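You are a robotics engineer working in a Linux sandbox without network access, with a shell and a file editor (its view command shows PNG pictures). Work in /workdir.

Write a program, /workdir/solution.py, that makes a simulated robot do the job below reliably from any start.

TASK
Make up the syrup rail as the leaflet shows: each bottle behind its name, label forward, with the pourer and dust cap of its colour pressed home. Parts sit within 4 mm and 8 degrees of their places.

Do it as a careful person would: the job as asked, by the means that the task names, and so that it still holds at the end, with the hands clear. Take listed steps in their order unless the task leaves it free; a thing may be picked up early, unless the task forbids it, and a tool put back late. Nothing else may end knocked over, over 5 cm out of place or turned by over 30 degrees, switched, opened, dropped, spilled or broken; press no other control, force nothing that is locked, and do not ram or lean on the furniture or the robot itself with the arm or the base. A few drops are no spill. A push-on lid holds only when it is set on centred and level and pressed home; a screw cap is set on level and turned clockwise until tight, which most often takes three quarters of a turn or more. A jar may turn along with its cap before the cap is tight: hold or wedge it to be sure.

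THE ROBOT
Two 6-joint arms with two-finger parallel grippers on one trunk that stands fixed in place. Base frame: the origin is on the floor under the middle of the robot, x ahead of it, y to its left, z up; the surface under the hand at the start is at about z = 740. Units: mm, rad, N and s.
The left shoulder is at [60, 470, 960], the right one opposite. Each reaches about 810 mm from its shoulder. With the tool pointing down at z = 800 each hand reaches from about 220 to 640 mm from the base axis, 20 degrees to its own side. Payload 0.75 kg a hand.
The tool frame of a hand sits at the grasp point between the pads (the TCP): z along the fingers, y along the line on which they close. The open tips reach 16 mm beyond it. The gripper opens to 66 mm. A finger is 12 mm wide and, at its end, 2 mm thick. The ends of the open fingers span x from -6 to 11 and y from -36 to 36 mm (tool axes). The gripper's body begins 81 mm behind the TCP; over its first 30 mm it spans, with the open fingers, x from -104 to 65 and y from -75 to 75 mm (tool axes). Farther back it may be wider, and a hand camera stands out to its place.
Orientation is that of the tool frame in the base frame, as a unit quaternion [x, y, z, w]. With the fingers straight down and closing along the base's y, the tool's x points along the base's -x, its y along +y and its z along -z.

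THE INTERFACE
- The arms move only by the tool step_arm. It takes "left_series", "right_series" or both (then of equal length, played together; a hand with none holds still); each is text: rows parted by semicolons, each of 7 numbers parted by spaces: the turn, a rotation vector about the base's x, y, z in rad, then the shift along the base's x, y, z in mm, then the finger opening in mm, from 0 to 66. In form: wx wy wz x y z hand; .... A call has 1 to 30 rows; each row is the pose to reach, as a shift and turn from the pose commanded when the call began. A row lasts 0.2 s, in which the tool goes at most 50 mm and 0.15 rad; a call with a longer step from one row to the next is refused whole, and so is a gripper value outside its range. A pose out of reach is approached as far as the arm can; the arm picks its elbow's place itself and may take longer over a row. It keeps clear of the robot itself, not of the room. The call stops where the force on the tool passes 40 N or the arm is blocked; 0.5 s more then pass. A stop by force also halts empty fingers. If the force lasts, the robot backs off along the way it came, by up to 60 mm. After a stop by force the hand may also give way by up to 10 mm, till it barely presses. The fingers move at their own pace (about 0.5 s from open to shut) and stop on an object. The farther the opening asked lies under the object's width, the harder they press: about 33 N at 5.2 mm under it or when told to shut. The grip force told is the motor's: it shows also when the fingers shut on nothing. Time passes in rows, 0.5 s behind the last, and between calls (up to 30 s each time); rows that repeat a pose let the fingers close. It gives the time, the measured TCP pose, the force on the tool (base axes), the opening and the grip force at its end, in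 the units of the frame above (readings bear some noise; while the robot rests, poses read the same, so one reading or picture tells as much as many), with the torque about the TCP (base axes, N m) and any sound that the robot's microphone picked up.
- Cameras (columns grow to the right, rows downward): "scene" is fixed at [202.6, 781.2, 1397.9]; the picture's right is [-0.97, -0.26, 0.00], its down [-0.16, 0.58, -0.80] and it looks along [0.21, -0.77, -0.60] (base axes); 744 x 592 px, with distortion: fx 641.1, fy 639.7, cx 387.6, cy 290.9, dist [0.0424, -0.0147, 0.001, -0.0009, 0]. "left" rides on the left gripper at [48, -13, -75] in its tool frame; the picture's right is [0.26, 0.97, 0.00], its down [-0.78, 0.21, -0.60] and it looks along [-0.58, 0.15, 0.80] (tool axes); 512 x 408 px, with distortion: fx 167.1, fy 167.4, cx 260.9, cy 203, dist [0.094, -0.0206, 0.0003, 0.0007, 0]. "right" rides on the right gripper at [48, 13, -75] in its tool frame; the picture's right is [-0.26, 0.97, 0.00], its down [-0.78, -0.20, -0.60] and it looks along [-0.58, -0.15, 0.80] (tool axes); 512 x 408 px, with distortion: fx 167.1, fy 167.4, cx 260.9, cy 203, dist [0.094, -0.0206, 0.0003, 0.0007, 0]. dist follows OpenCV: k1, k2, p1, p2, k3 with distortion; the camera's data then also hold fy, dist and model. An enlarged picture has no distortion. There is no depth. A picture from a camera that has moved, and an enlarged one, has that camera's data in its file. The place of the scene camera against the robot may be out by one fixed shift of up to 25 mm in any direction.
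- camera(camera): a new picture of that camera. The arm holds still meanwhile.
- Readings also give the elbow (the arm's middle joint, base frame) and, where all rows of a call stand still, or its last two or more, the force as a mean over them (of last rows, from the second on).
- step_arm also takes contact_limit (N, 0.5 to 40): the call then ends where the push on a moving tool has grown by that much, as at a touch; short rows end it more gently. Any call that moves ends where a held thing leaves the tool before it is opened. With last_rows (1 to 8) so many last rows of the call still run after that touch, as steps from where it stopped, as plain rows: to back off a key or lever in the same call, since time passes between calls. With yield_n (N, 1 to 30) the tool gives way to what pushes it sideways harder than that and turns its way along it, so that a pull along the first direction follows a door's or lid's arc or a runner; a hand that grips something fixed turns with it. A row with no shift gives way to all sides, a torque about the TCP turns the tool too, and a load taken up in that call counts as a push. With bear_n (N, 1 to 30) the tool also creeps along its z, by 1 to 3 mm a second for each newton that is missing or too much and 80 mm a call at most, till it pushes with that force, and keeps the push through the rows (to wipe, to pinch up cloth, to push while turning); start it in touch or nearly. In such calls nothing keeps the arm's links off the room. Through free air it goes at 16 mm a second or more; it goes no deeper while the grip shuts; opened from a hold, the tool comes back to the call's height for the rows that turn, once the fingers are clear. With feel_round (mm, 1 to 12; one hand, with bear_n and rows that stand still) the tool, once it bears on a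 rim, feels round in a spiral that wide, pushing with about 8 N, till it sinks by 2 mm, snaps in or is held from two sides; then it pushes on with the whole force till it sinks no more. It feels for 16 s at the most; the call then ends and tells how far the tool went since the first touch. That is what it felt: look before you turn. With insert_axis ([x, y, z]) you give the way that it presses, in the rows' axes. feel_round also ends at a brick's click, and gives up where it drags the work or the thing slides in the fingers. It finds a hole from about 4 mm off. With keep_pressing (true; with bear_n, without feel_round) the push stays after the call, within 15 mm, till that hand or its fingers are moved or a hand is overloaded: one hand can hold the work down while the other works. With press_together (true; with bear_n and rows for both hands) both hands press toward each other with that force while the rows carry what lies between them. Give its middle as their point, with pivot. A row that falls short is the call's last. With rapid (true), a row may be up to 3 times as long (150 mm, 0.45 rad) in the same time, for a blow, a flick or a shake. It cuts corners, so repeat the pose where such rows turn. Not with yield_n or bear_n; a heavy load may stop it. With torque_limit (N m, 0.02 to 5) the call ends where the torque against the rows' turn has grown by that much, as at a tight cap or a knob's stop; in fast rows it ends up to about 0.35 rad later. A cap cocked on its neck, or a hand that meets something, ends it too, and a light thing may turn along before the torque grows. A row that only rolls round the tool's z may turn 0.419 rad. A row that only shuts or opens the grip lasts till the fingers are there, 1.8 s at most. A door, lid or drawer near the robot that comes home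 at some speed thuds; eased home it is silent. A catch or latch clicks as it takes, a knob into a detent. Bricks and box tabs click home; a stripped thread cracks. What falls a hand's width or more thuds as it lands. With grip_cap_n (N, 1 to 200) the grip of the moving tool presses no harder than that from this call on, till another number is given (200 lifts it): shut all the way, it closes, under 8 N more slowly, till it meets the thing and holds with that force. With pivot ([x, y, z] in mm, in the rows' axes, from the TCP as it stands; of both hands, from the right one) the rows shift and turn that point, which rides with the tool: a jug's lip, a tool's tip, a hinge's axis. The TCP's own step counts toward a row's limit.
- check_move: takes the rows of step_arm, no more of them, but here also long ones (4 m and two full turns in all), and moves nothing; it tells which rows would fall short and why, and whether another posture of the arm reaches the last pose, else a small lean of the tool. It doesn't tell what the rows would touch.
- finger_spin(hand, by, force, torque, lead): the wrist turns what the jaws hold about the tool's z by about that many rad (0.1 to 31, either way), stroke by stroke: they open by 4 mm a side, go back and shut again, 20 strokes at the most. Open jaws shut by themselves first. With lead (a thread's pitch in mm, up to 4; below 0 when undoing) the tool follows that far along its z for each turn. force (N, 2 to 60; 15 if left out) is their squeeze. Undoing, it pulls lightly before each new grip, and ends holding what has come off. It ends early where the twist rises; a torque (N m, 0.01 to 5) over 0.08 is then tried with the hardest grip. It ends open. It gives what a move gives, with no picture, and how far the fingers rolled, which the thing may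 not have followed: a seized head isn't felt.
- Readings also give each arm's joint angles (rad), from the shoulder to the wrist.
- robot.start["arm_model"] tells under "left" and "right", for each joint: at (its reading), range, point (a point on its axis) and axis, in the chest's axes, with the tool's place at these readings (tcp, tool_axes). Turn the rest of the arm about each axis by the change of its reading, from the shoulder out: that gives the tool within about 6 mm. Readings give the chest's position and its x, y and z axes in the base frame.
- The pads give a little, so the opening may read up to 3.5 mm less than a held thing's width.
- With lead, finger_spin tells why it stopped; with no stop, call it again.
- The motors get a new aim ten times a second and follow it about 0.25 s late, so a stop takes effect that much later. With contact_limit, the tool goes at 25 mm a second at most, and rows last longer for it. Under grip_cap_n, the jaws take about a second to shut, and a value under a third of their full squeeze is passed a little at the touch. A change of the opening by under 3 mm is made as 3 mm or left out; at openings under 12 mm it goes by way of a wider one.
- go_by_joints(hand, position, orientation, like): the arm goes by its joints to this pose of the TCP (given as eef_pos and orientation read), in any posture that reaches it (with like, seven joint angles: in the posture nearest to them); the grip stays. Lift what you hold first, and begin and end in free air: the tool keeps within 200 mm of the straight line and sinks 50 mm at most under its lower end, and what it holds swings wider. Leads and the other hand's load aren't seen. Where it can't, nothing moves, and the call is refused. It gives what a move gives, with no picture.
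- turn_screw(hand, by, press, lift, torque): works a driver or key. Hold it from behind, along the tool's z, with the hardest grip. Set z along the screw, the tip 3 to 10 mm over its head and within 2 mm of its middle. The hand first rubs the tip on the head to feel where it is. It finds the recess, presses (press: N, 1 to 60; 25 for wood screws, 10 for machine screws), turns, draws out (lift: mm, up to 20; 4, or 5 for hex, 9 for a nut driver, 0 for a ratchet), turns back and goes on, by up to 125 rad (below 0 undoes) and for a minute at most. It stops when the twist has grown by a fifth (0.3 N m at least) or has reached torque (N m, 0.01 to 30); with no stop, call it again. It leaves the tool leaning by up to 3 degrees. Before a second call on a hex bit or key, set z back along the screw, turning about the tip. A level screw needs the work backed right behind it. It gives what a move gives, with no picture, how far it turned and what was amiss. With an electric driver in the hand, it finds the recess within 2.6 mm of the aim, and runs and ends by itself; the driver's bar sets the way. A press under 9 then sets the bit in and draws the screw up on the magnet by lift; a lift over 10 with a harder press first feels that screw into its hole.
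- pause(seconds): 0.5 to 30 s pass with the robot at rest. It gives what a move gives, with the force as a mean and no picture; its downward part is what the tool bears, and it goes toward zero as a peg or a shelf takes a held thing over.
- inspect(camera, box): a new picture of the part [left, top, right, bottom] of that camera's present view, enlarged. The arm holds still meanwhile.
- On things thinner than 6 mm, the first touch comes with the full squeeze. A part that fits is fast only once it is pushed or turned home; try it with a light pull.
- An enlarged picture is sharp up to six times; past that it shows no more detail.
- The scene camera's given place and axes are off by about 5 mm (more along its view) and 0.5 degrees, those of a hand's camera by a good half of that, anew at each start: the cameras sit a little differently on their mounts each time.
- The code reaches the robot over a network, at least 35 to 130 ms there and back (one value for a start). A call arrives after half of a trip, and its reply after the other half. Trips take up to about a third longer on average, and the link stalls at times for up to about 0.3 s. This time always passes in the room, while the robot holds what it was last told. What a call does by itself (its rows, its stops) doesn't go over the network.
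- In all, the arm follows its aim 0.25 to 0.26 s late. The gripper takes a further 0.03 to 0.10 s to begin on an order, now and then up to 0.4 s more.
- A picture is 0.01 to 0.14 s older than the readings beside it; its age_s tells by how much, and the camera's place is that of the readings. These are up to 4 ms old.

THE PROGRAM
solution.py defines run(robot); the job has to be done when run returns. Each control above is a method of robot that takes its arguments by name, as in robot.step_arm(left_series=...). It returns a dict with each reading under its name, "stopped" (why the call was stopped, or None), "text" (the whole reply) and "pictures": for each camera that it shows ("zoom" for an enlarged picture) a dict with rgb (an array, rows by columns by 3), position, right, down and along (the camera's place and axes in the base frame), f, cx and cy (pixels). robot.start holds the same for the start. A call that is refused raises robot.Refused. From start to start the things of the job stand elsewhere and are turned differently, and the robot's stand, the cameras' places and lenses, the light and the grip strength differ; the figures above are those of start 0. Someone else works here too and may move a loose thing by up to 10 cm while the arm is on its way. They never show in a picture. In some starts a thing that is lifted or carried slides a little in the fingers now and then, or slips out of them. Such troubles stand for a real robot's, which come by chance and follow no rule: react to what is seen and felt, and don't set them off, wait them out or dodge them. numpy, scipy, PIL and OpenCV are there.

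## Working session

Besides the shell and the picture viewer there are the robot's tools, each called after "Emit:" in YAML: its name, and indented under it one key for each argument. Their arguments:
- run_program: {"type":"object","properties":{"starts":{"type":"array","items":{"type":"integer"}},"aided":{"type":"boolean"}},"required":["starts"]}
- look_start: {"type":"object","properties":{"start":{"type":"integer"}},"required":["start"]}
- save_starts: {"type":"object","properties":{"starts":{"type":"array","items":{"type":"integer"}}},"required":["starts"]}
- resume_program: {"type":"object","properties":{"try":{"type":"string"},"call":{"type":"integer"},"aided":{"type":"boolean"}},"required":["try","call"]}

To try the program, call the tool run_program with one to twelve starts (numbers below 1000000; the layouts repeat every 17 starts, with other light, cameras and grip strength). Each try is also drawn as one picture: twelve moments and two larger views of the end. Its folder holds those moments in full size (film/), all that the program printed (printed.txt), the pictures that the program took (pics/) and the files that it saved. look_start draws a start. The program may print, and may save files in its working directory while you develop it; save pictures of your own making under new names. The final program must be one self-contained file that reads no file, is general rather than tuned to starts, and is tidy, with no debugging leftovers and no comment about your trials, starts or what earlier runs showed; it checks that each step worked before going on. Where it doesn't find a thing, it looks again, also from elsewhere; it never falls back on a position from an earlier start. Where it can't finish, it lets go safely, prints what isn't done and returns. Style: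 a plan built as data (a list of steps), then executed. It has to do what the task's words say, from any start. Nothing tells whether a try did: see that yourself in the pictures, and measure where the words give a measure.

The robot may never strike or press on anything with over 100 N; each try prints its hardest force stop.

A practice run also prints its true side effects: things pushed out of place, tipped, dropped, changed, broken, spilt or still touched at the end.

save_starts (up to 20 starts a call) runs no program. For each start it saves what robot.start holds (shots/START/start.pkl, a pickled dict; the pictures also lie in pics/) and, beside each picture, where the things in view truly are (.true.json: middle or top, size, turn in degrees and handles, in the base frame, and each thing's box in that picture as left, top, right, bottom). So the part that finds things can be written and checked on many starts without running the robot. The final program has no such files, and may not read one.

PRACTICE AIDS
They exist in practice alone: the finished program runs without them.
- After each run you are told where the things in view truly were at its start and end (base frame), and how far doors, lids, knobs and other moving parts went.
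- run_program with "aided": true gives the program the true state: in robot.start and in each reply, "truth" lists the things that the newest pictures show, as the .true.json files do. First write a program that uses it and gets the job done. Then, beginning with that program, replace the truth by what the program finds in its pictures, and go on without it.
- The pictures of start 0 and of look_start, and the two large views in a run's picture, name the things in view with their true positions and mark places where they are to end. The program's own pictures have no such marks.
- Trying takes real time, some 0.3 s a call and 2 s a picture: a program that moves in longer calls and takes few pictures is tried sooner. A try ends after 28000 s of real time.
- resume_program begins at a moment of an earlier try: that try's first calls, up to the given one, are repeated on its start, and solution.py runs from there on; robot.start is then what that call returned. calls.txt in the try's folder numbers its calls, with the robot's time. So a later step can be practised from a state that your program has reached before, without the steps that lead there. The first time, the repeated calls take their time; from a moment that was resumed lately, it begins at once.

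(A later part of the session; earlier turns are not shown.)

```bash
cd /workdir && cat src/c_view.py src/d_arm.py
```

```text
# ---------------------------------------------------------------- pictures

HUES = {"green": 2.15, "yellow": 0.82, "red": -0.02, "purple": -1.55, "blue": -2.48}
PALEST = {"green": 0.05, "yellow": 0.12, "red": 0.17, "purple": 0.05, "blue": 0.05}
EDGES = np.array([(0, 1, 0), (1, 1, 0.25), (0, 0, 0.7), (1, 2, 0), (0, 4, 0), (0, 1, 0.6)])
CHROMA = np.float32([[1, -0.5, -0.5], [0, 0.866, -0.866], [0, 0, 0]])


def chroma(rgb, hue):
    return rgb @ np.float32(level(hue) @ CHROMA)


def tinted(rgb, colour):
    along, across = chroma(rgb, HUES[colour]), chroma(rgb, HUES[colour] + np.pi / 2)
    return (along > np.maximum(PALEST[colour], 0.22 * rgb.max(-1))) & (np.abs(across) < 0.3 * along)


def darkness(rgb):
    return np.clip((0.58 - rgb.min(-1)) / 0.15, -1, 1)


def camera_pose(picture):
    u, _, v = np.linalg.svd(np.array([picture[k] for k in ("right", "down", "along")], float).T)
    return frame(picture["position"], u @ v)


class View:
    """A picture in shares of the table's white, with its camera's pose and what blocks its sight."""

    def __init__(self, picture, pose, white):
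        self.rgb = cv2.GaussianBlur(picture["rgb"] / np.float32(white), (0, 0), 0.7)
        self.pose, self.size = pose, np.array(self.rgb.shape[1::-1])
        self.focal = np.array([picture["f"], picture.get("fy", picture["f"])])
        self.centre = np.array([picture["cx"], picture["cy"]])
        self.lens = picture.get("dist")
        self.blind, self.stacks = np.zeros(self.rgb.shape[:2], bool), {}

    @property
    def eye(self):
        return self.pose[:3, 3]

    def bent(self, x, y):
        if self.lens is None:
            return np.stack([x, y], -1)
        k1, k2, p1, p2, k3 = self.lens
        r2 = np.minimum(x * x + y * y, 3.6)
        gain = 1 + r2 * (k1 + r2 * (k2 + r2 * k3))
        return np.stack([x * gain + 2 * p1 * x * y + p2 * (r2 + 2 * x * x),
                         y * gain + 2 * p2 * x * y + p1 * (r2 + 2 * y * y)], -1)

    def pixels(self, points):
        local = (np.asarray(points, float) - self.eye) @ self.pose[:3, :3]
        depth = np.maximum(local[..., 2], 1e-2)
        return self.bent(local[..., 0] / depth, local[..., 1] / depth) * self.focal + self.centre

    def rays(self, pixels):
        flat = wanted = (np.asarray(pixels, float) - self.centre) / self.focal
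        for _ in range(10):
            flat = flat + 0.85 * (wanted - self.bent(flat[..., 0], flat[..., 1]))
        return unit(np.insert(flat, 2, 1.0, axis=-1) @ self.pose[:3, :3].T)

    def ground(self, pixels, height):
        rays = self.rays(pixels)
        return self.eye + rays * ((height - self.eye[2]) / np.minimum(rays[..., 2:], -1e-3))

    def at(self, image, pixels):
        """The nearest values of an image, zero outside it."""
        index = np.clip(pixels + 0.5, 0, self.size - 1).astype(int)
        within = (pixels > 1).all(-1) & (pixels < self.size - 2).all(-1)
        values = image[index[..., 1], index[..., 0]]
        return values * within.reshape(within.shape + (1,) * (image.ndim - 2))

    def paint(self, shape, pose, look=None, grow=0):
        mask = np.zeros(self.rgb.shape[:2], np.uint8)
        for hull in shape.hulls(look):
            points = apply(pose, hull)
            if self.lens is not None and len(points) < 20:
                shares = np.linspace(0, 1, 6)[:, None, None, None]
                points = (points[:, None] * shares + points * (1 - shares)).reshape(-1, 3)
            points = points[(points - self.eye) @ self.pose[:3, 2] > 3]
            if len(points) > 2:
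                corners = cv2.convexHull((np.clip(self.pixels(points), -4e3, 4e3) * 8).astype(np.int32))
                cv2.fillConvexPoly(mask, corners, 1, shift=3)
                if grow:
                    cv2.polylines(mask, [corners], True, 1, 2 * grow, shift=3)
        return mask > 0

    def hidden(self, things, grow=2):
        """Where the fingers or any of these things lie in the picture, with a rim of grow mm."""
        return np.any([self.blind] + [self.paint(thing.shape, thing.pose, grow=int(1 + grow * self.scale(thing.middle)))
                                      for thing in things], 0)

    def scale(self, point):
        """Pixels for each mm at a point."""
        return self.focal[0] / max(norm(point - self.eye), 60)

    def faces(self, point):
        return unit(point - self.eye) @ self.pose[:3, 2] > 0.4

    def layers(self, colour):
        """Darkness, the strength of a colour (of brass if none is given), and three tones."""
        if colour not in self.stacks:
            self.stacks[colour] = np.dstack([-self.rgb.min(2), chroma(self.rgb, HUES[colour or "yellow"]), np.sqrt(self.rgb)])
        return self.stacks[colour]

    def trace(self, shape, pose, sunk=-np.inf):
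        """The outline above the height sunk: points in the room and in the picture, normals and looks."""
        rows = shape.outline(apply(inverse(pose), self.eye))
        rows = rows[rows[:, 2] > sunk]
        points = apply(pose, rows[:, :3])
        pixels = self.pixels(points)
        along, out = (self.pixels(points + 0.1 * rows[:, k:k + 3] @ pose[:3, :3].T) - pixels
                      for k in (3, 6))
        normals = unit(along[:, ::-1] * [1, -1])
        normals *= np.where((normals * out).sum(1) < 0, -1, 1)[:, None]
        return points, pixels, normals, rows[:, 9].astype(int)


class Fit:
    """A shape laid onto the edges in a picture, by a search about a guess and then by least squares.

    spread: how far the shift (mm) and the turn (rad) may lie from the guess, along the given axes.
    """

    def __init__(self, view, shape, guess, spread, colour=None, search=0.0, blind=False, sunk=-np.inf, axes=np.eye(3)):
        self.view, self.shape, self.pose, self.guess, self.sunk = view, shape, guess, guess, sunk
        self.open = ~(view.blind | blind)
        axes = np.kron(np.eye(2), axes)
        self.prior = axes / np.repeat(spread, 6 // len(spread)) ** 2 @ axes.T
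        self.found = self.seen = self.match = 0.0
        self.weight = self.prior
        sight = apply(guess, shape.middle) - view.eye
        self.near = view.scale(view.eye + sight) > 1.2
        self.layers = view.layers(colour)
        self.slack = max(1.2, 0.25 * view.scale(view.eye + sight))
        if not view.faces(view.eye + sight):
            return
        reach = 2.5 * self.search(sight, search / norm(sight)) if search else 0.0
        for length in np.geomspace(max(reach, 4 * self.slack), 1.6 * self.slack, 6):
            self.settle(length)

    def trace(self, pose):
        """The outline; from afar, without the fine edges of shiny things."""
        outline = self.view.trace(self.shape, pose, self.sunk)
        return [column[(outline[3] != SHINY) | self.near] for column in outline]

    def strength(self, looks, drops):
        """How strong edges are: by the drop in their look's layer or, from near by, by any change of tone."""
        layer, gain, any_edge = EDGES[looks].T
        own = drops[:, np.arange(len(looks)), layer.astype(int)]
        return np.maximum(gain * own, self.near * any_edge * norm(drops[..., 2:]))

    def search(self, sight, angle):
        """Tries turns about the eye and other distances; gives the step between tries in pixels."""
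        view, best = self.view, -1.0
        span = norm(view.pixels(view.eye + sight + unit(np.cross(sight, view.pose[:3, 1])) * norm(sight) * angle)
                    - view.pixels(view.eye + sight))
        count = int(np.clip(span / 1.5, 2, 12))
        step = span / count
        soft = cv2.GaussianBlur(self.layers, (0, 0), max(0.5 * step, 0.7))
        slopes = np.stack([cv2.Sobel(soft, -1, k, 1 - k, ksize=1, scale=-max(step, 1.5) / 2) for k in (1, 0)], -1)
        across = unit(np.cross(sight, view.pose[:3, 1]))
        steps = np.linspace(-angle, angle, 2 * count + 1)
        turns = rot((steps[:, None, None] * across + steps[:, None] * np.cross(unit(sight), across)).reshape(-1, 3))
        rolls = (0,) if self.prior[5, 5] > 1000 or isinstance(self.shape, Turned) else (-0.06, -0.03, 0, 0.03, 0.06)
        middle = view.eye + sight
        for roll, farther in itertools.product(rolls, np.clip(angle, 0, 0.06) * np.array([0, -0.7, 0.7])):
            pose = frame(middle + sight * farther, rot(unit(sight) * roll)) @ shifted(self.guess, -middle)
            points, _, normals, looks = (a[::max(1, len(a) // 120)] for a in self.trace(pose))
            pixels = view.pixels(view.eye + (points - view.eye) @ np.swapaxes(turns, 1, 2))
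            index = np.clip(pixels + 0.5, 0, view.size - 1).astype(int)
            strength = self.strength(looks, np.einsum("tplk,pk->tpl", slopes[index[..., 1], index[..., 0]], normals))
            scores = (strength / (strength + 0.08) * view.at(self.open, pixels)).sum(1) / max(len(points), 1)
            if scores.max() > best:
                best = scores.max()
                self.pose = frame(view.eye, turns[scores.argmax()]) @ shifted(pose, -view.eye)
        return step

    def settle(self, length):
        """Finds each edge within length pixels of the outline and moves the shape to them."""
        view = self.view
        points, pixels, normals, looks = self.trace(self.pose)
        shown = view.at(self.open, pixels + normals * 2) & view.at(self.open, pixels - normals * 2)
        self.seen = shown.sum() / max(len(shown), 1)
        if shown.sum() < 8:
            self.found = self.match = 0.0
            return
        points, pixels, normals, looks = (a[shown] for a in (points, pixels, normals, looks))
        steps = np.arange(-length - 1.5, length + 1.6, 0.5)
        grids = [np.float32(pixels + aside * normals[:, ::-1] * [1, -1] + steps[:, None, None] * normals) for aside in (-1.5, 0, 1.5)]
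        values = sum(cv2.remap(self.layers, grid, None, cv2.INTER_LINEAR, borderMode=cv2.BORDER_REPLICATE) for grid in grids) / 3
        strength, steps = self.strength(looks, values[:-4] - values[4:]).T, steps[2:-2]
        peak = np.clip((strength * np.exp(-0.5 * (steps / length) ** 2)).argmax(1), 1, len(steps) - 2)
        a, b, c = (strength[np.arange(len(peak)), peak + k] for k in (-1, 0, 1))
        misses = steps[peak] + 0.5 * np.clip(0.5 * (a - c) / np.minimum(a - 2 * b + c, -1e-6), -1, 1)
        trust = (np.maximum(b, 0) / (np.maximum(b, 0) + 0.04)) ** 2 * (b + 0.1 * np.abs(b) >= np.maximum(a, c))
        slopes = np.stack([((view.pixels(points + 0.01 * e) - pixels) * normals).sum(1) * 100 for e in np.eye(3)], 1)
        middle = apply(self.pose, self.shape.middle)
        slopes = np.c_[slopes, np.cross(points - middle, slopes)]
        off = np.r_[middle - apply(self.guess, self.shape.middle), rotvec(self.pose[:3, :3] @ self.guess[:3, :3].T)]
        change = np.zeros(6)
        for _ in range(6):
            weights = trust / (1 + ((misses - slopes @ change) / (length / 2.5)) ** 2) ** 2
            self.weight = (slopes.T * weights) @ slopes + self.prior
            change = np.linalg.solve(self.weight, (slopes.T * weights) @ misses - self.prior @ off)
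        self.pose = frame(middle + change[:3], rot(change[3:])) @ shifted(self.pose, -middle)
        self.found = float(((trust > 0.25) & (np.abs(misses - slopes @ change) < self.slack)).sum())
        self.match = self.found / len(points)
        self.last = points, pixels, normals, looks, misses - slopes @ change, trust

# ---------------------------------------------------------------- arms

STIFFNESS = np.array([200.0, 265.0, 227.0, 55.0, 115.0, 10.0])
EASE, RELAX = 0.6, 0


class Trouble(Exception):
    """A step that did not go as it should."""


def straight(hand, start, goal):
    """Joint angles along the straight way between two tool poses."""
    count = int(max(norm(goal[:3, 3] - start[:3, 3]) / 15, norm(rotvec(goal[:3, :3] @ start[:3, :3].T)) / 0.1)) + 1
    path = solve(hand, between(start, goal, np.arange(count + 1) / count))
    if not usable(path[1:], -0.06).all() or np.abs(np.diff(path, axis=0)).max() > 1:
        raise Trouble("the straight way is out of reach")
    return path[1:]


class Arm:
    """One arm with its camera. Angles and poses are true ones: readings plus measured offsets.

    part is what its fingers hold, and held is that part's pose in the tool's frame.
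    """

    def __init__(self, robot, hand):
        self.robot, self.hand, self.offsets = robot, hand, np.zeros(6)
        self.opening, self.load, self.cast, self.sounds = 66.0, 0.0, np.ones(3), ""
        self.part = self.held = None
        self.learned, self.doubts = np.zeros((2, 6)), np.tile(np.diag([0.004, 0.002]) ** 2, (6, 1, 1))
        self.read(robot.start)
        self.aim = self.reading + self.lead(self.reading, 0)
        self.wide = robot.start["pictures"][hand]
        self.mount = inverse(self.tool) @ camera_pose(self.wide)

    @property
    def joints(self):
        return self.reading + self.offsets

    @property
    def tool(self):
        return forward(self.hand, self.joints)

    @property
    def balls(self):
        """Balls that fill the hand and what it holds."""
        if self.part is None:
            return hand_balls(self.hand, self.opening)
        return np.vstack([hand_balls(self.hand, self.gap), part_balls(self.part.shape, self.held)])

    def read(self, reply):
        """Takes the joint angles from a reply, sharpened by its finer reading of the tool."""
        hand = self.hand
        q = np.delete(reply[hand + "_joint angles"], 2).astype(float)
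        tool, points, axes = chain(hand, q)
        turned = Rotation.from_quat(reply[hand + "_orientation"]).as_matrix() @ tool[:3, :3].T
        slopes = np.c_[np.cross(axes, tool[:3, 3] - points) / 0.12, axes / 0.0008].T
        miss = np.r_[(reply[hand + "_eef_pos"] - tool[:3, 3]) / 0.12, rotvec(turned) / 0.0008]
        self.reading = q + np.linalg.solve(slopes.T @ slopes + np.eye(6) / 0.0006 ** 2, slopes.T @ miss)
        self.gap, self.force = reply[hand + "_finger_gap"], np.array(reply[hand + "_force"], float)
        self.stopped = reply.get("stopped")
        self.sounds += str(reply.get("heard", ""))

    def lead(self, q, direction, push=0.0):
        """How far the command has to lie ahead of each joint: for weight, friction and a push down."""
        tool, points, _ = chain(self.hand, q)
        wrist = levers(self.hand, q, points[..., 3, :], -UP)
        hand = levers(self.hand, q, tool[..., :3, 3], -UP) - wrist
        sag = wrist * [0, 0.048, 0.023, 0, 0, 0] + hand * [0, 0.008, 0.010, 0.04, 0.019, 0]
        friction = np.array([2.2, 8.3, 7.3, 2.2, 4.4, 2.2]) / 1000 + np.abs(wrist) * [0, 0.022, 0, 0, 0, 0]
        bias, extra = self.learned
        return np.maximum(friction + extra, 0) * direction + bias - sag + (wrist + hand) * (push - self.load) / STIFFNESS

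    def rows_between(self, a, b, length, angle):
        tools = forward(self.hand, a + np.linspace(0, 1, 9)[:, None] * (b - a))
        shift = norm(np.diff(tools[:, :3, 3], axis=0)).max()
        spin = norm(rotvec(tools[1:, :3, :3] @ np.swapaxes(tools[:-1, :3, :3], 1, 2))).max()
        n = int(max(8 * shift / length, 8 * spin / angle, np.abs(b - a).max() / 0.2)) + 1
        return a + np.arange(1, n + 1)[:, None] / n * (b - a)

    def send(self, commands, **options):
        """Plays joint commands as rows of step_arm; gives the reason if they were stopped."""
        commands = np.vstack([self.rows_between(a, b, 47, 0.14)
                              for a, b in zip(np.vstack([self.aim, commands]), commands)])
        for first in range(0, len(commands), 30):
            part = commands[first:first + 30]
            origin, tools = forward(self.hand, self.aim), forward(self.hand, part)
            rows = np.c_[rotvec(tools[:, :3, :3] @ origin[:3, :3].T), tools[:, :3, 3] - origin[:3, 3],
                         np.full(len(part), self.opening)]
            series = ";".join(" ".join(f"{v:.5f}" for v in row) for row in rows)
            self.read(self.robot.step_arm(**{self.hand + "_series": series}, **options))
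            self.aim = part[-1]
            if self.stopped or np.abs(self.reading - self.aim).max() > 0.2:
                self.aim = self.reading
                return self.stopped or "it fell short"
        return None

    def follow(self, path, pace=32.0, free=True, **options):
        """Goes through a list of joint angles at about pace mm a row and eases into the last; free, it touches nothing."""
        start, commands = self.reading, []
        path = np.vstack([start, np.asarray(path) - self.offsets])
        for a, b in zip(path, path[1:]):
            direction = np.clip((b - a) / 0.0015, -1, 1)
            rows = self.rows_between(a, b, pace, min(pace / 290, 0.11))
            commands.append(rows + self.lead(rows, direction))
        commands = np.vstack([self.aim] + commands)
        last, rest = commands[-1], commands[-2] - commands[-1]
        tail = [last + rest * share for share in EASE ** np.arange(1, 12) if np.abs(rest).max() * share > 0.0007]
        stopped = self.send(np.vstack([commands[1:-1], *tail, last, last] + [b + self.lead(b, 0)] * RELAX), **options)
        if stopped:
            raise Trouble(f"the {self.hand} arm stopped: {stopped}")
        if free:
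            self.learn(path[-1] - self.reading, direction, norm(self.reading - start))

    def learn(self, misses, direction, way):
        """Corrects each joint's bias and friction by how far it missed its goal: a Kalman filter."""
        self.doubts += np.diag([0.0004 + 0.004 * min(way, 0.7), 0.0003 + 0.001 * min(way, 0.7)]) ** 2
        for k in np.flatnonzero(np.abs(direction) == 1):
            slope = np.array([1, direction[k]])
            gain = self.doubts[k] @ slope / (slope @ self.doubts[k] @ slope + 0.002 ** 2)
            self.learned[:, k] += gain * np.clip(misses[k], -0.012, 0.012)
            self.doubts[k] -= np.outer(gain, slope @ self.doubts[k])

    def bear(self, goal, forces):
        """Aims at a pose while pushing straight down with one force after the other."""
        q = solve(self.hand, goal) - self.offsets
        direction = np.sign(solve(self.hand, shifted(goal, -UP)) - self.offsets - q)
        return self.send([q + self.lead(q, direction, force) for force in forces])

    def move(self, goal, within=None, pace=16.0, **options):
        """Goes straight to a pose; with within, it corrects until it is that near."""
        for _ in range(4 if within else 1):
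            self.follow(straight(self.hand, self.tool, goal), pace, **options)
            if not within or norm(self.tool[:3, 3] - goal[:3, 3]) < within:
                break

    def grip(self, opening, **options):
        self.opening = opening
        self.send(np.tile(self.aim, (3, 1)), **options)
        return self.gap

    def look(self, points=None):
        """A picture from the hand, enlarged to hold the given points if there are any."""
        if points is None:
            picture = self.robot.camera(camera=self.hand)["pictures"][self.hand]
        else:
            wide = self.view(self.wide, self.tool)
            pixels = np.clip(wide.pixels(points), 0, wide.size)
            low, high = pixels.min(0), pixels.max(0)
            half = wide.size * np.clip(((high - low) / wide.size).max(), 1 / 6, 0.98) / 2
            middle = np.clip((low + high) / 2, half, wide.size - half)
            box = [int(round(v)) for v in np.r_[middle - half, middle + half]]
            picture = self.robot.inspect(camera=self.hand, box=box)["pictures"]["zoom"]
        bright = np.percentile((picture["rgb"][::4, ::4] / self.cast).min(2), 90)
        return self.view(picture, self.tool, self.cast * max(bright, 130))

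    def view(self, picture, tool, white=1):
        view = View(picture, tool @ self.mount, white)
        view.blind = view.paint(Fingers(self.gap), tool, grow=int(3 + view.focal[0] / 150))
        return view

    def balance(self):
        """Takes the camera's colour cast from the white table."""
        view = self.look()
        pixels = view.pixels(FIELD[30:110:2, 80:250:2] + UP * TABLE)
        colours = view.at(view.rgb, pixels)[view.at(~view.blind, pixels)]
        white = self.cast * np.median(colours[colours.min(1) >= np.median(colours.min(1))], 0)
        self.cast = white / white.mean()

    def find_fingers(self):
        """How well the fingers' edges were found, and where they say that the camera sits."""
        fingers = Fingers(self.gap)
        view = self.look(apply(self.tool, np.vstack(fingers.sides([(14, 14, -8), (-14, 0, -8), (0, 0, 30)]))))
        view.blind[:] = False
        fit = Fit(view, fingers, self.tool, (6, 0.0003), search=8)
        return fit.match, inverse(fit.pose) @ view.pose


def calibrate(arms, sightings, rail):
    """Joint offsets, camera tilts and the rail's pose that best explain the rail's sightings."""

    def unpack(x):
        return (frame(rail[:3, 3] + [x[0], x[1], 0], turn(2, x[2]) @ rail[:3, :3]),
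                dict(zip(HANDS, x[3:].reshape(2, 9))))

    def misses(x):
        pose, errors = unpack(x)
        result = [x[3:] / np.tile([0.01, 0.01, 0.01, 0.03, 0.03, 0.04, 0.005, 0.005, 0.005], 2), x[:3] / [300, 300, 1]]
        for hand, reading, seen, root in sightings:
            camera = forward(hand, reading + errors[hand][:6]) @ frame(0 * UP, rot(errors[hand][6:])) @ arms[hand].mount
            found = camera @ seen
            result.append(root @ np.r_[apply(found, RAIL.middle) - apply(pose, RAIL.middle), rotvec(found[:3, :3] @ pose[:3, :3].T)])
        return np.concatenate(result)

    x = least_squares(misses, np.zeros(21), loss="soft_l1", x_scale=np.r_[1, 1, [0.003] * 19]).x
    return unpack(x)


def sighting(hand, reading, fit):
    """What calibrate needs of a fit of the rail: its doubt includes the play in the arm."""
    lever = np.cross(np.eye(3), apply(fit.pose, RAIL.middle) - fit.view.eye).T
    play = np.block([[np.eye(3) * 0.7, lever * 0.006], [np.zeros((3, 3)), np.eye(3) * 0.006]])
    doubt = np.linalg.inv(fit.weight) + play @ play.T
    return hand, reading, inverse(fit.view.pose) @ fit.pose, np.linalg.inv(np.linalg.cholesky(doubt))
```

```bash
cd /workdir && cat src/e_plan.py src/f_find.py
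```

```text
# ---------------------------------------------------------------- planning

BODY = ((-822, -900, -14), (178, 900, 946))
FINGER_BALLS = [(x, y, z, r) for xs, y, z, r in (((-1, 6), 1, 14.5, 1.5), ((-3, 6), 3, 6, 3), ((-5.5, 6.5), 6, -4, 5),
                                                ((-8, 7), 11, -18, 8), ((-12, 10), 15, -35, 11),
                                                ((-17, 14), 18, -55, 13)) for x in xs]
BODY_BALLS = [(x, y, -88, 23) for x in (-20, 10) for y in (-58, -29, 0, 29, 58)] + [
    (35, 0, -108, 22), (-12, 0, -125, 42), (-55, 0, -120, 28), (-92, 0, -117, 36), (0, 0, -165, 42), (0, 0, -200, 42)]


def hand_balls(hand, opening):
    """Balls that fill the hand, as rows of x, y, z and radius in the tool's frame."""
    finger = np.array(FINGER_BALLS) + [0, opening / 2, 0, 0]
    return np.vstack([finger, finger * [1, -1, 1, 1], BODY_BALLS, (50, 14 * SIDE[hand], -89, 20)])


def part_balls(shape, pose):
    balls = []
    for low, high, radius in shape.rods:
        size = min(radius, (high - low) / 2, 10)
        heights = np.linspace(low + size, high - size, int((high - low) / 22) + 2)
        for centre in ring(8 if radius > size else 1) * (radius - size):
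            balls += [np.r_[apply(pose, centre + UP * z), size + 1] for z in heights]
    return np.array(balls)


class Space:
    """What one arm has to keep clear of: the table, the robot, things, and zones given by two corners."""

    def __init__(self, hand, things, zones):
        self.hand = hand
        self.boxes = [(inverse(thing.pose @ frame(thing.shape.middle)), thing.shape.size / 2)
                      for thing in things if not isinstance(thing, Part)]
        self.boxes += [(frame(-np.add(low, high) / 2), np.subtract(high, low) / 2) for low, high in [BODY] + zones]
        rods = [np.r_[apply(thing.pose, UP * (low + high) / 2), thing.pose[:3, 2], radius, (high - low) / 2]
                for thing in things if isinstance(thing, Part) for low, high, radius in thing.shape.rods]
        rods += [np.r_[SHOULDER[h], UP, 100, 70] for h in HANDS]
        rods.append(np.r_[150, 560 * SIDE[hand], 1250, UP, 230, 230])
        self.rods = np.array(rods)

    def distance(self, points):
        """From points to the nearest thing other than the table."""
        flat = points.reshape(-1, 3)
        middle = (flat.min(0) + flat.max(0)) / 2
        rods = self.rods[(np.abs(self.rods[:, :3] - middle) - (flat.max(0) - middle)).max(1)
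                         < norm(self.rods[:, 6:]) + 90]
        along = flat @ rods[:, 3:6].T - (rods[:, :3] * rods[:, 3:6]).sum(1)
        square = (flat ** 2).sum(1)[:, None] - 2 * flat @ rods[:, :3].T + (rods[:, :3] ** 2).sum(1)
        out, beyond = np.sqrt(np.maximum(square - along ** 2, 0)) - rods[:, 6], np.abs(along) - rods[:, 7]
        nearest = np.where((out > 0) & (beyond > 0), np.hypot(out, beyond), np.maximum(out, beyond)).min(1, initial=90)
        for pose, half in self.boxes:
            if norm(np.maximum(np.abs(apply(pose, middle)) - half, 0)) > norm(flat.max(0) - middle) + 90:
                continue
            beyond = np.abs(apply(pose, flat)) - half
            nearest = np.minimum(nearest, norm(np.maximum(beyond, 0)) + np.minimum(beyond.max(1), 0))
        return nearest.reshape(points.shape[:-1])

    def room(self, q, balls):
        """The least clearance in each posture; the fingertips may come close to what lies under them."""
        tool, points, _ = chain(self.hand, q)
        elbow, wrist = points[:, 2:3], points[:, 3:4]
        centres = np.concatenate([apply(tool, balls[:, :3]), wrist + (elbow - wrist) * np.c_[[0.2, 0.4, 0.6]]], 1)
        radii = np.r_[balls[:, 3], [42] * 3]
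        centres[..., 2] += np.where(radii < 4, 8, 0)
        return (np.minimum(self.distance(centres), centres[..., 2] - TABLE) - radii).min(1)

    def route(self, start, goal, balls, upright=None):
        """A short list of postures from start to goal; upright is a tool direction to keep up."""
        hand = self.hand
        ends = forward(hand, np.array([start, goal]))
        poses = forward(hand, start + np.c_[[0, 0.2, 0.4, 0.6, 0.8, 1]] * (goal - start))
        if upright is not None:
            for pose in poses:
                pose[:3, :3] = swing(pose[:3, :3] @ upright, UP) @ pose[:3, :3]
        inward = -level(heading(poses[:, :3, 3] - SHOULDER[hand]))
        ahead = np.array([-1.0, 0, 0])
        nodes = solve(hand, np.vstack([shifted(poses, UP * up + away) for up in (0, 35, 80, 130, 190)
                                       for away in (0, inward * 60, inward * 140, inward * -70, ahead * 90)]))
        nodes = nodes[usable(nodes)]
        end_room = self.room(np.array([start, goal]), balls)
        for margin in (20, 9):
            def clear(q):
                tools = forward(hand, q)
                needed = end_room - 1.5 + 0.15 * norm(tools[:, None, :3, 3] - ends[:, :3, 3])
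                fine = self.room(q, balls) > np.minimum(needed.min(1), margin)
                return fine if upright is None else fine & (tools[:, 2, :3] @ upright > np.cos(0.2))

            path = shortest(hand, np.vstack([start, goal, nodes[clear(nodes)]]), clear)
            if path is not None:
                return path
        raise Trouble("no clear way was found")


def shortest(hand, nodes, clear):
    """The cheapest way from the first node to the second, checking only the edges that it needs."""
    places = forward(hand, nodes)[:, :3, 3]
    lengths = norm(places[:, None] - places) + 90 * np.abs(nodes[:, None] - nodes).max(2)
    costs, checked = lengths + 40, set()
    for _ in range(2500):
        total, before = dijkstra(costs, indices=1, return_predecessors=True)
        if total[0] > 1e5:
            break
        path = [0]
        while path[-1] != 1:
            path.append(before[path[-1]])
        for i, j in zip(path, path[1:]):
            if (i, j) not in checked:
                shares = np.linspace(0, 1, int(lengths[i, j] / 14) + 3)[1:-1, None]
                if not clear(nodes[i] + shares * (nodes[j] - nodes[i])).all():
                    costs[i, j] = costs[j, i] = 1e6
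                    break
                checked.add((i, j))
        else:
            return nodes[path[1:]]
    return None


SPINS = 24
SPUN = frame(0 * UP, turn(2, np.arange(SPINS) * 2 * np.pi / SPINS))
STANDOFF, LIFT, LEG_COST = 60.0, 20.0, 4.0


def backed(tool, by):
    return tool @ frame(-UP * by)


def hold_costs(space, tools, opening, sink):
    """How awkward it is to come to each tool pose with open fingers and to lift there; inf where it can't be done."""
    stages = np.array([tools, backed(tools, STANDOFF / 2), backed(tools, STANDOFF), shifted(tools, UP * (sink + LIFT))])
    q = solve(space.hand, stages)
    with np.errstate(invalid="ignore"):
        fine = usable(q, 0.03).all(0) & (np.abs(q - q[0]).max((0, -1)) < 0.8) & (tools[..., 2, 2] < 0.1)
    costs = np.full(fine.shape, np.inf)
    if fine.any():
        q = q[:, fine]
        room = space.room(q.reshape(-1, 6), hand_balls(space.hand, opening)).reshape(4, -1).min(0)
        ends = np.maximum(1 - np.minimum(q - JOINT_LOW, JOINT_HIGH - q) / 0.3, 0) ** 2
        strain = 1.5 * ends.sum(2).max(0) + 3 * np.maximum(1 - q[0, :, 2], 0) + 0.15 * np.abs(q[0][:, [3, 5]]).sum(1)
        costs[fine] = np.where(room > 3, strain + np.maximum(18 - room, 0) ** 2 / 45, np.inf)
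    return costs


def placing(pose, held, tool, keyed):
    """The tool pose nearest to tool that brings a held part to pose; keyed, in its turn about its axis too."""
    axes = swing(tool[:3, :3] @ held[:3, 2], pose[:3, 2]) @ tool[:3, :3]
    if keyed:
        axes = pose[:3, :3] @ held[:3, :3].T
    return frame(pose[:3, 3] - axes @ held[:3, 3], axes)


class Itinerary:
    """The cheapest way of a part to its home: in one hold, or set down on the way and taken anew.

    stops: pairs of a place where it may be set down and what that costs.
    """

    def __init__(self, part, spaces, stops):
        self.part, self.spaces = part, spaces
        self.places = [Place(part.pose, sink=part.place.sink), part.home] + [place for place, _ in stops]
        tolls = np.array([np.inf, np.inf] + [toll for _, toll in stops])
        self.holds = list(itertools.product(spaces, part.kind.grips))
        self.costs = np.stack([self.costs_at(place) for place in self.places], 1)
        costs = self.costs if part.kind is BOTTLES else self.costs.min(2, keepdims=True)
        steps = np.arange(costs.shape[2])
        costs = costs[:, :, (steps[:, None] + steps) % len(steps)]
        extras = LEG_COST + np.array([grip.cost for _, grip in self.holds])[:, None]
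        self.onward = np.full((len(self.places), len(steps)), np.inf)
        for _ in range(4):
            self.onward[1, 0] = 0.0
            carried = extras + (costs + self.onward[:, None]).min((1, 3))
            self.onward = tolls[:, None] + (costs + carried[:, None, :, None]).min((0, 2))
        self.onward[1, 0] = 0.0
        totals = self.costs[:, 0] + carried
        hold, spin = np.unravel_index(totals.argmin(), totals.shape)
        self.cost, (self.hand, self.grip) = totals[hold, spin], self.holds[hold]
        self.held = inverse(SPUN[spin] @ self.grip.tool)

    def costs_at(self, place):
        grips = self.part.kind.grips
        tools = place.pose @ SPUN @ np.array([grip.tool for grip in grips])[:, None]
        openings = np.array([grip.opening for grip in grips])
        costs = np.zeros((len(self.spaces), len(grips), SPINS))
        for (k, space), opening in itertools.product(enumerate(self.spaces.values()), set(openings)):
            costs[k, openings == opening] = hold_costs(space, tools[openings == opening], opening, place.sink)
        return costs.reshape(-1, SPINS)

    def next_stop(self, held, failed):
        """The best place for the part as it now lies in the hand, and its pose there; None if there is none."""
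        best = (np.inf, None)
        for place, onward in sorted(zip(self.places, self.onward), key=lambda entry: entry[1].min()):
            if onward.min() < best[0] and place not in failed:
                poses = place.pose @ SPUN
                totals = onward + hold_costs(self.spaces[self.hand], poses @ inverse(held), self.grip.opening, place.sink)
                if totals.min() < best[0]:
                    best = (totals.min(), (place, poses[totals.argmin()]))
        return best[1]

# ---------------------------------------------------------------- finding things

CELL, TABLE_DEPTH = 4.0, 580.0
FIELD = np.stack(np.meshgrid(np.arange(180, 860, CELL), np.arange(-760, 760, CELL), [0.0], indexing="ij"), -1)[:, :, 0]


def on_field(image, points):
    index = np.clip((points[..., :2] - FIELD[0, 0, :2]) / CELL + 0.5, 0, np.array(image.shape) - 1).astype(int)
    return image[index[..., 0], index[..., 1]]


def from_above(views, heights, measure, without=(), top=None):
    """A measure of the colour all over the field at some heights: its mean over the views, 0 where unseen.

    With top, only what is seen against the white table counts.
    """
    points = FIELD + UP * (TABLE + np.reshape(heights, (-1, 1, 1, 1)))
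    total, count = 0.0, 0.3
    for view in views:
        pixels = view.pixels(points)
        shown = view.at(~view.hidden(without), pixels)
        if top is not None:
            behind = view.eye + (points - view.eye) * (view.eye[2] - TABLE) / np.maximum(view.eye[2] - points[..., 2:], 1)
            shown &= (on_field(top, behind) > 0) & (top > 0)
        total, count = total + shown * view.at(measure(view.rgb), pixels), count + shown
    return np.float32(total / count)


def blurred(image, width):
    return cv2.GaussianBlur(image, (0, 0), width / CELL)


def peaks(image, least, spacing):
    """The field's points where an image is highest, best first."""
    image, found = image.copy(), []
    while image.max() > least and len(found) < 16:
        found.append(FIELD[np.unravel_index(image.argmax(), image.shape)] + UP * TABLE)
        image[norm(FIELD[..., :2] - found[-1][:2]) < spacing] = least
    return found


def flat(pose, height):
    """The same pose set level at a height."""
    return frame(np.r_[pose[:2, 3], height], turn(2, heading(pose[:3, 0])))


def bar_guesses(image, size):
    """Likely poses of a bar that lies across the table and is high in the image, the likeliest first."""
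    (length, width), guesses = np.array(size[:2]) / 2, []
    span = np.arange(-62, 63) * CELL
    window = np.stack(np.meshgrid(span, span, [0.0], indexing="ij"), -1)[:, :, 0]
    for yaw in np.radians(np.arange(-132, -47, 3)):
        x, y, _ = np.moveaxis(window @ turn(2, yaw), -1, 0)
        within, beyond, beside = np.abs(x) < length, np.abs(np.abs(x) - length - 20) < 14, np.abs(y) < width
        areas = (within & beside, within & (np.abs(y - width - 18) < 12), within & (np.abs(y + width + 22) < 12), beyond & beside)
        bar, back, front, ends = (cv2.filter2D(image, -1, np.float32(a / a.sum()), borderType=cv2.BORDER_CONSTANT) for a in areas)
        score = 2.2 * bar - 1.5 * np.maximum(back, front) - 0.7 * ends
        i = np.unravel_index(score.argmax(), score.shape)
        guesses.append((score[i], frame(FIELD[i] + UP * TABLE, turn(2, yaw))))
    guesses.sort(key=lambda guess: -guess[0])
    return [pose for k, (_, pose) in enumerate(guesses)
            if all(norm(pose[:3, 3] - other[:3, 3]) > 30 for _, other in guesses[:k])][:3]


def find_holder(views, shape, without, least):
    """The pose of the rail or the block, or None."""
    height = shape.size[2]
    for guess in bar_guesses(from_above(views, height, darkness, without)[0], shape.size):
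        guess = shifted(guess, UP * height)
        near = sorted((view for view in views if view.at(~view.blind, view.pixels(guess[:3, 3]))),
                      key=lambda view: norm(view.eye - guess[:3, 3]))[:4]
        fits = []
        for view in near:
            blind = view.hidden(without)
            fit = Fit(view, shape, guess, (30, 0.1), search=35, blind=blind)
            fits += [fit] + [Fit(view, shape, fit.pose @ frame(hole), (10, 0.05), search=8, blind=blind) for hole in shape.holes[[1, 3]]]
        fits = [fit for fit in fits if fit.match > least and fit.seen > 0.45]
        if fits:
            return flat(max(fits, key=lambda fit: fit.match * fit.seen ** 0.3).pose, TABLE + height)
    return None


def find_top(views, rail):
    """How far each point of the field lies inside the edge of the white table on which the rail stands."""
    white = cv2.erode(np.uint8(from_above(views, 0, darkness)[0] < -0.4), np.ones((5, 5), np.uint8))
    _, labels = cv2.connectedComponents(white)
    around = (np.abs(apply(inverse(rail), FIELD))[..., :2] < RAIL.size[:2] / 2 + 150).all(-1)
    cells = np.argwhere(np.isin(labels, labels[around & (white > 0)]))[:, ::-1]
    back = cells[:, 1].min() + TABLE_DEPTH / CELL
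    top = np.zeros_like(white)
    corners = [[cells[:, 0].min(), back], [cells[:, 0].max(), back]]
    cv2.fillConvexPoly(top, cv2.convexHull(np.int32(np.r_[cells, corners])), 1)
    return cv2.distanceTransform(top, cv2.DIST_L2, 3) * CELL


def find_leaflet(views, rail):
    """The pose of the leaflet: the leaning plane behind the rail on which all views show the same print."""
    prints = []
    for view in views:
        grey, shown = view.rgb.mean(2), np.float32(~view.blind)
        paper = cv2.GaussianBlur(grey * shown, (0, 0), 6) / (cv2.GaussianBlur(shown, (0, 0), 6) + 1e-3)
        prints.append(np.clip(cv2.GaussianBlur(grey - paper, (0, 0), 1), -0.15, 0.15) * shown)

    def agreement(foot, yaw, reach, step):
        pose = frame(foot, turn(2, yaw)) @ LEAFLET.lean
        across = np.arange(-reach, reach + 1, step)
        points = apply(pose, np.stack(np.meshgrid(across, [0.0], np.arange(15, 295, 9), indexing="ij"), -1)[:, 0])
        values = np.array([view.at(image, view.pixels(points)) for view, image in zip(views, prints)])
        columns = np.cbrt((values.sum(0) ** 2 - (values ** 2).sum(0)).sum(1))
        width = int(LEAFLET.size[0] / step)
        sums = np.convolve(columns, np.hanning(width + 2)[1:-1] ** 0.2, "valid") * step
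        return sums.max(), apply(pose, [across[sums.argmax()] + (width - 1) * step / 2, 0, 0]), yaw

    best = max((agreement([rail[0, 3] + behind, 0, TABLE], yaw, 450, 12) for behind in range(40, 280, 12)
                for yaw in np.radians(np.arange(-110, -69, 4))), key=lambda entry: entry[0])
    _, foot, yaw = max((agreement(best[1] + [behind, 0, 0], best[2] + yaw, 270, 4) for behind in range(-8, 9, 4)
                        for yaw in np.radians(np.arange(-3, 4))), key=lambda entry: entry[0])
    return frame(foot, turn(2, yaw)) @ LEAFLET.lean


def bottle_guesses(views, without, top):
    return peaks(blurred(from_above(views, (15, 45, 75), darkness, without, top).mean(0), 14), 0.3, 48)


def agreed(fits):
    """The place on which fits from several views agree."""
    weights = [np.linalg.inv(np.linalg.inv(fit.weight)[:3, :3] + 4 * np.eye(3)) for fit in fits]
    return np.linalg.solve(sum(weights), sum(w @ fit.pose[:3, 3] for w, fit in zip(weights, fits)))


def read_label(fits, colour):
    """How much of a label of this colour shows on a fitted bottle, its heading and the doubt of that."""
    angles, evidence = np.radians(np.arange(360)), np.zeros(360)
    for fit in fits:
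        view, normals = fit.view, level(angles) @ swing(UP, fit.pose[:3, 2]).T
        points = fit.pose[:3, 3] + 25 * normals + np.multiply.outer([42, 45, 58, 75, 79], fit.pose[:3, 2])[:, None]
        across = view.eye - fit.pose[:3, 3]
        across -= fit.pose[:3, 2] * (across @ fit.pose[:3, 2])
        facing = (unit(across - 25 * normals) * normals).sum(1)
        pixels = view.pixels(points)
        shown = view.at(fit.open, pixels)
        share = (tinted(view.at(view.rgb, pixels), colour) & shown).sum(0) / np.maximum(shown.sum(0), 1)
        evidence += np.clip(facing - 0.25, 0, 1) * (shown.sum(0) > 1) * (2 * share - 1) * view.scale(points[2, 0])
    scores = (np.abs(wrap(angles[:, None] - angles)) < LABEL_SPAN) @ evidence
    scale = np.abs(evidence).max() + 1e-6
    best = angles[scores.argmax()]
    misses = wrap(angles[scores >= scores.max() - 0.8 * scale] - best)
    return np.maximum(evidence, 0).sum() / scale, best + (misses.max() + misses.min()) / 2, np.ptp(misses) / 2 + 0.01


def recognise(view, part, places, blind):
    """The score, place and pose of the best of some ways in which a part may rest in the middle of a view."""
    look = GLASS if part.kind is BOTTLES else TINT
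    shows = (darkness(view.rgb) > 0 if look == GLASS else tinted(view.rgb, part.colour)) & ~blind
    count, labels, stats, centres = cv2.connectedComponentsWithStats(np.uint8(shows))
    if count < 2:
        return 0.0, None, None
    label = 1 + (stats[1:, 4] / (1 + (norm(centres[1:] - view.size / 2) / 100) ** 2)).argmax()
    shows, tries = labels == label, []

    def overlap(pose):
        model = view.paint(part.shape, pose, look) & ~blind
        return (model & shows).sum() / (model | shows).sum()

    for place in places:
        pose = place.pose
        for _ in range(3):
            model = np.argwhere(view.paint(part.shape, pose, look) & ~blind)
            if len(model):
                a, b = view.ground([model.mean(0)[::-1], centres[label]], apply(pose, part.shape.middle)[2])
                pose = shifted(pose, b - a)
        if place.base is None or norm(pose[:3, 3] - place.pose[:3, 3]) < 15:
            tries.append((overlap(pose), place, pose))
    results = [(0.0, None, None)]
    for _, place, pose in sorted(tries, key=lambda entry: -entry[0])[:8]:
        fit = Fit(view, part.shape, pose, (5, 5, 2.5, 0.03, 0.03, 0.15), part.colour, 3, blind, place.sunk)
        results.append((min(overlap(fit.pose), 0.9) * fit.match, place, fit.pose))
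    return max(results, key=lambda result: result[0])
```

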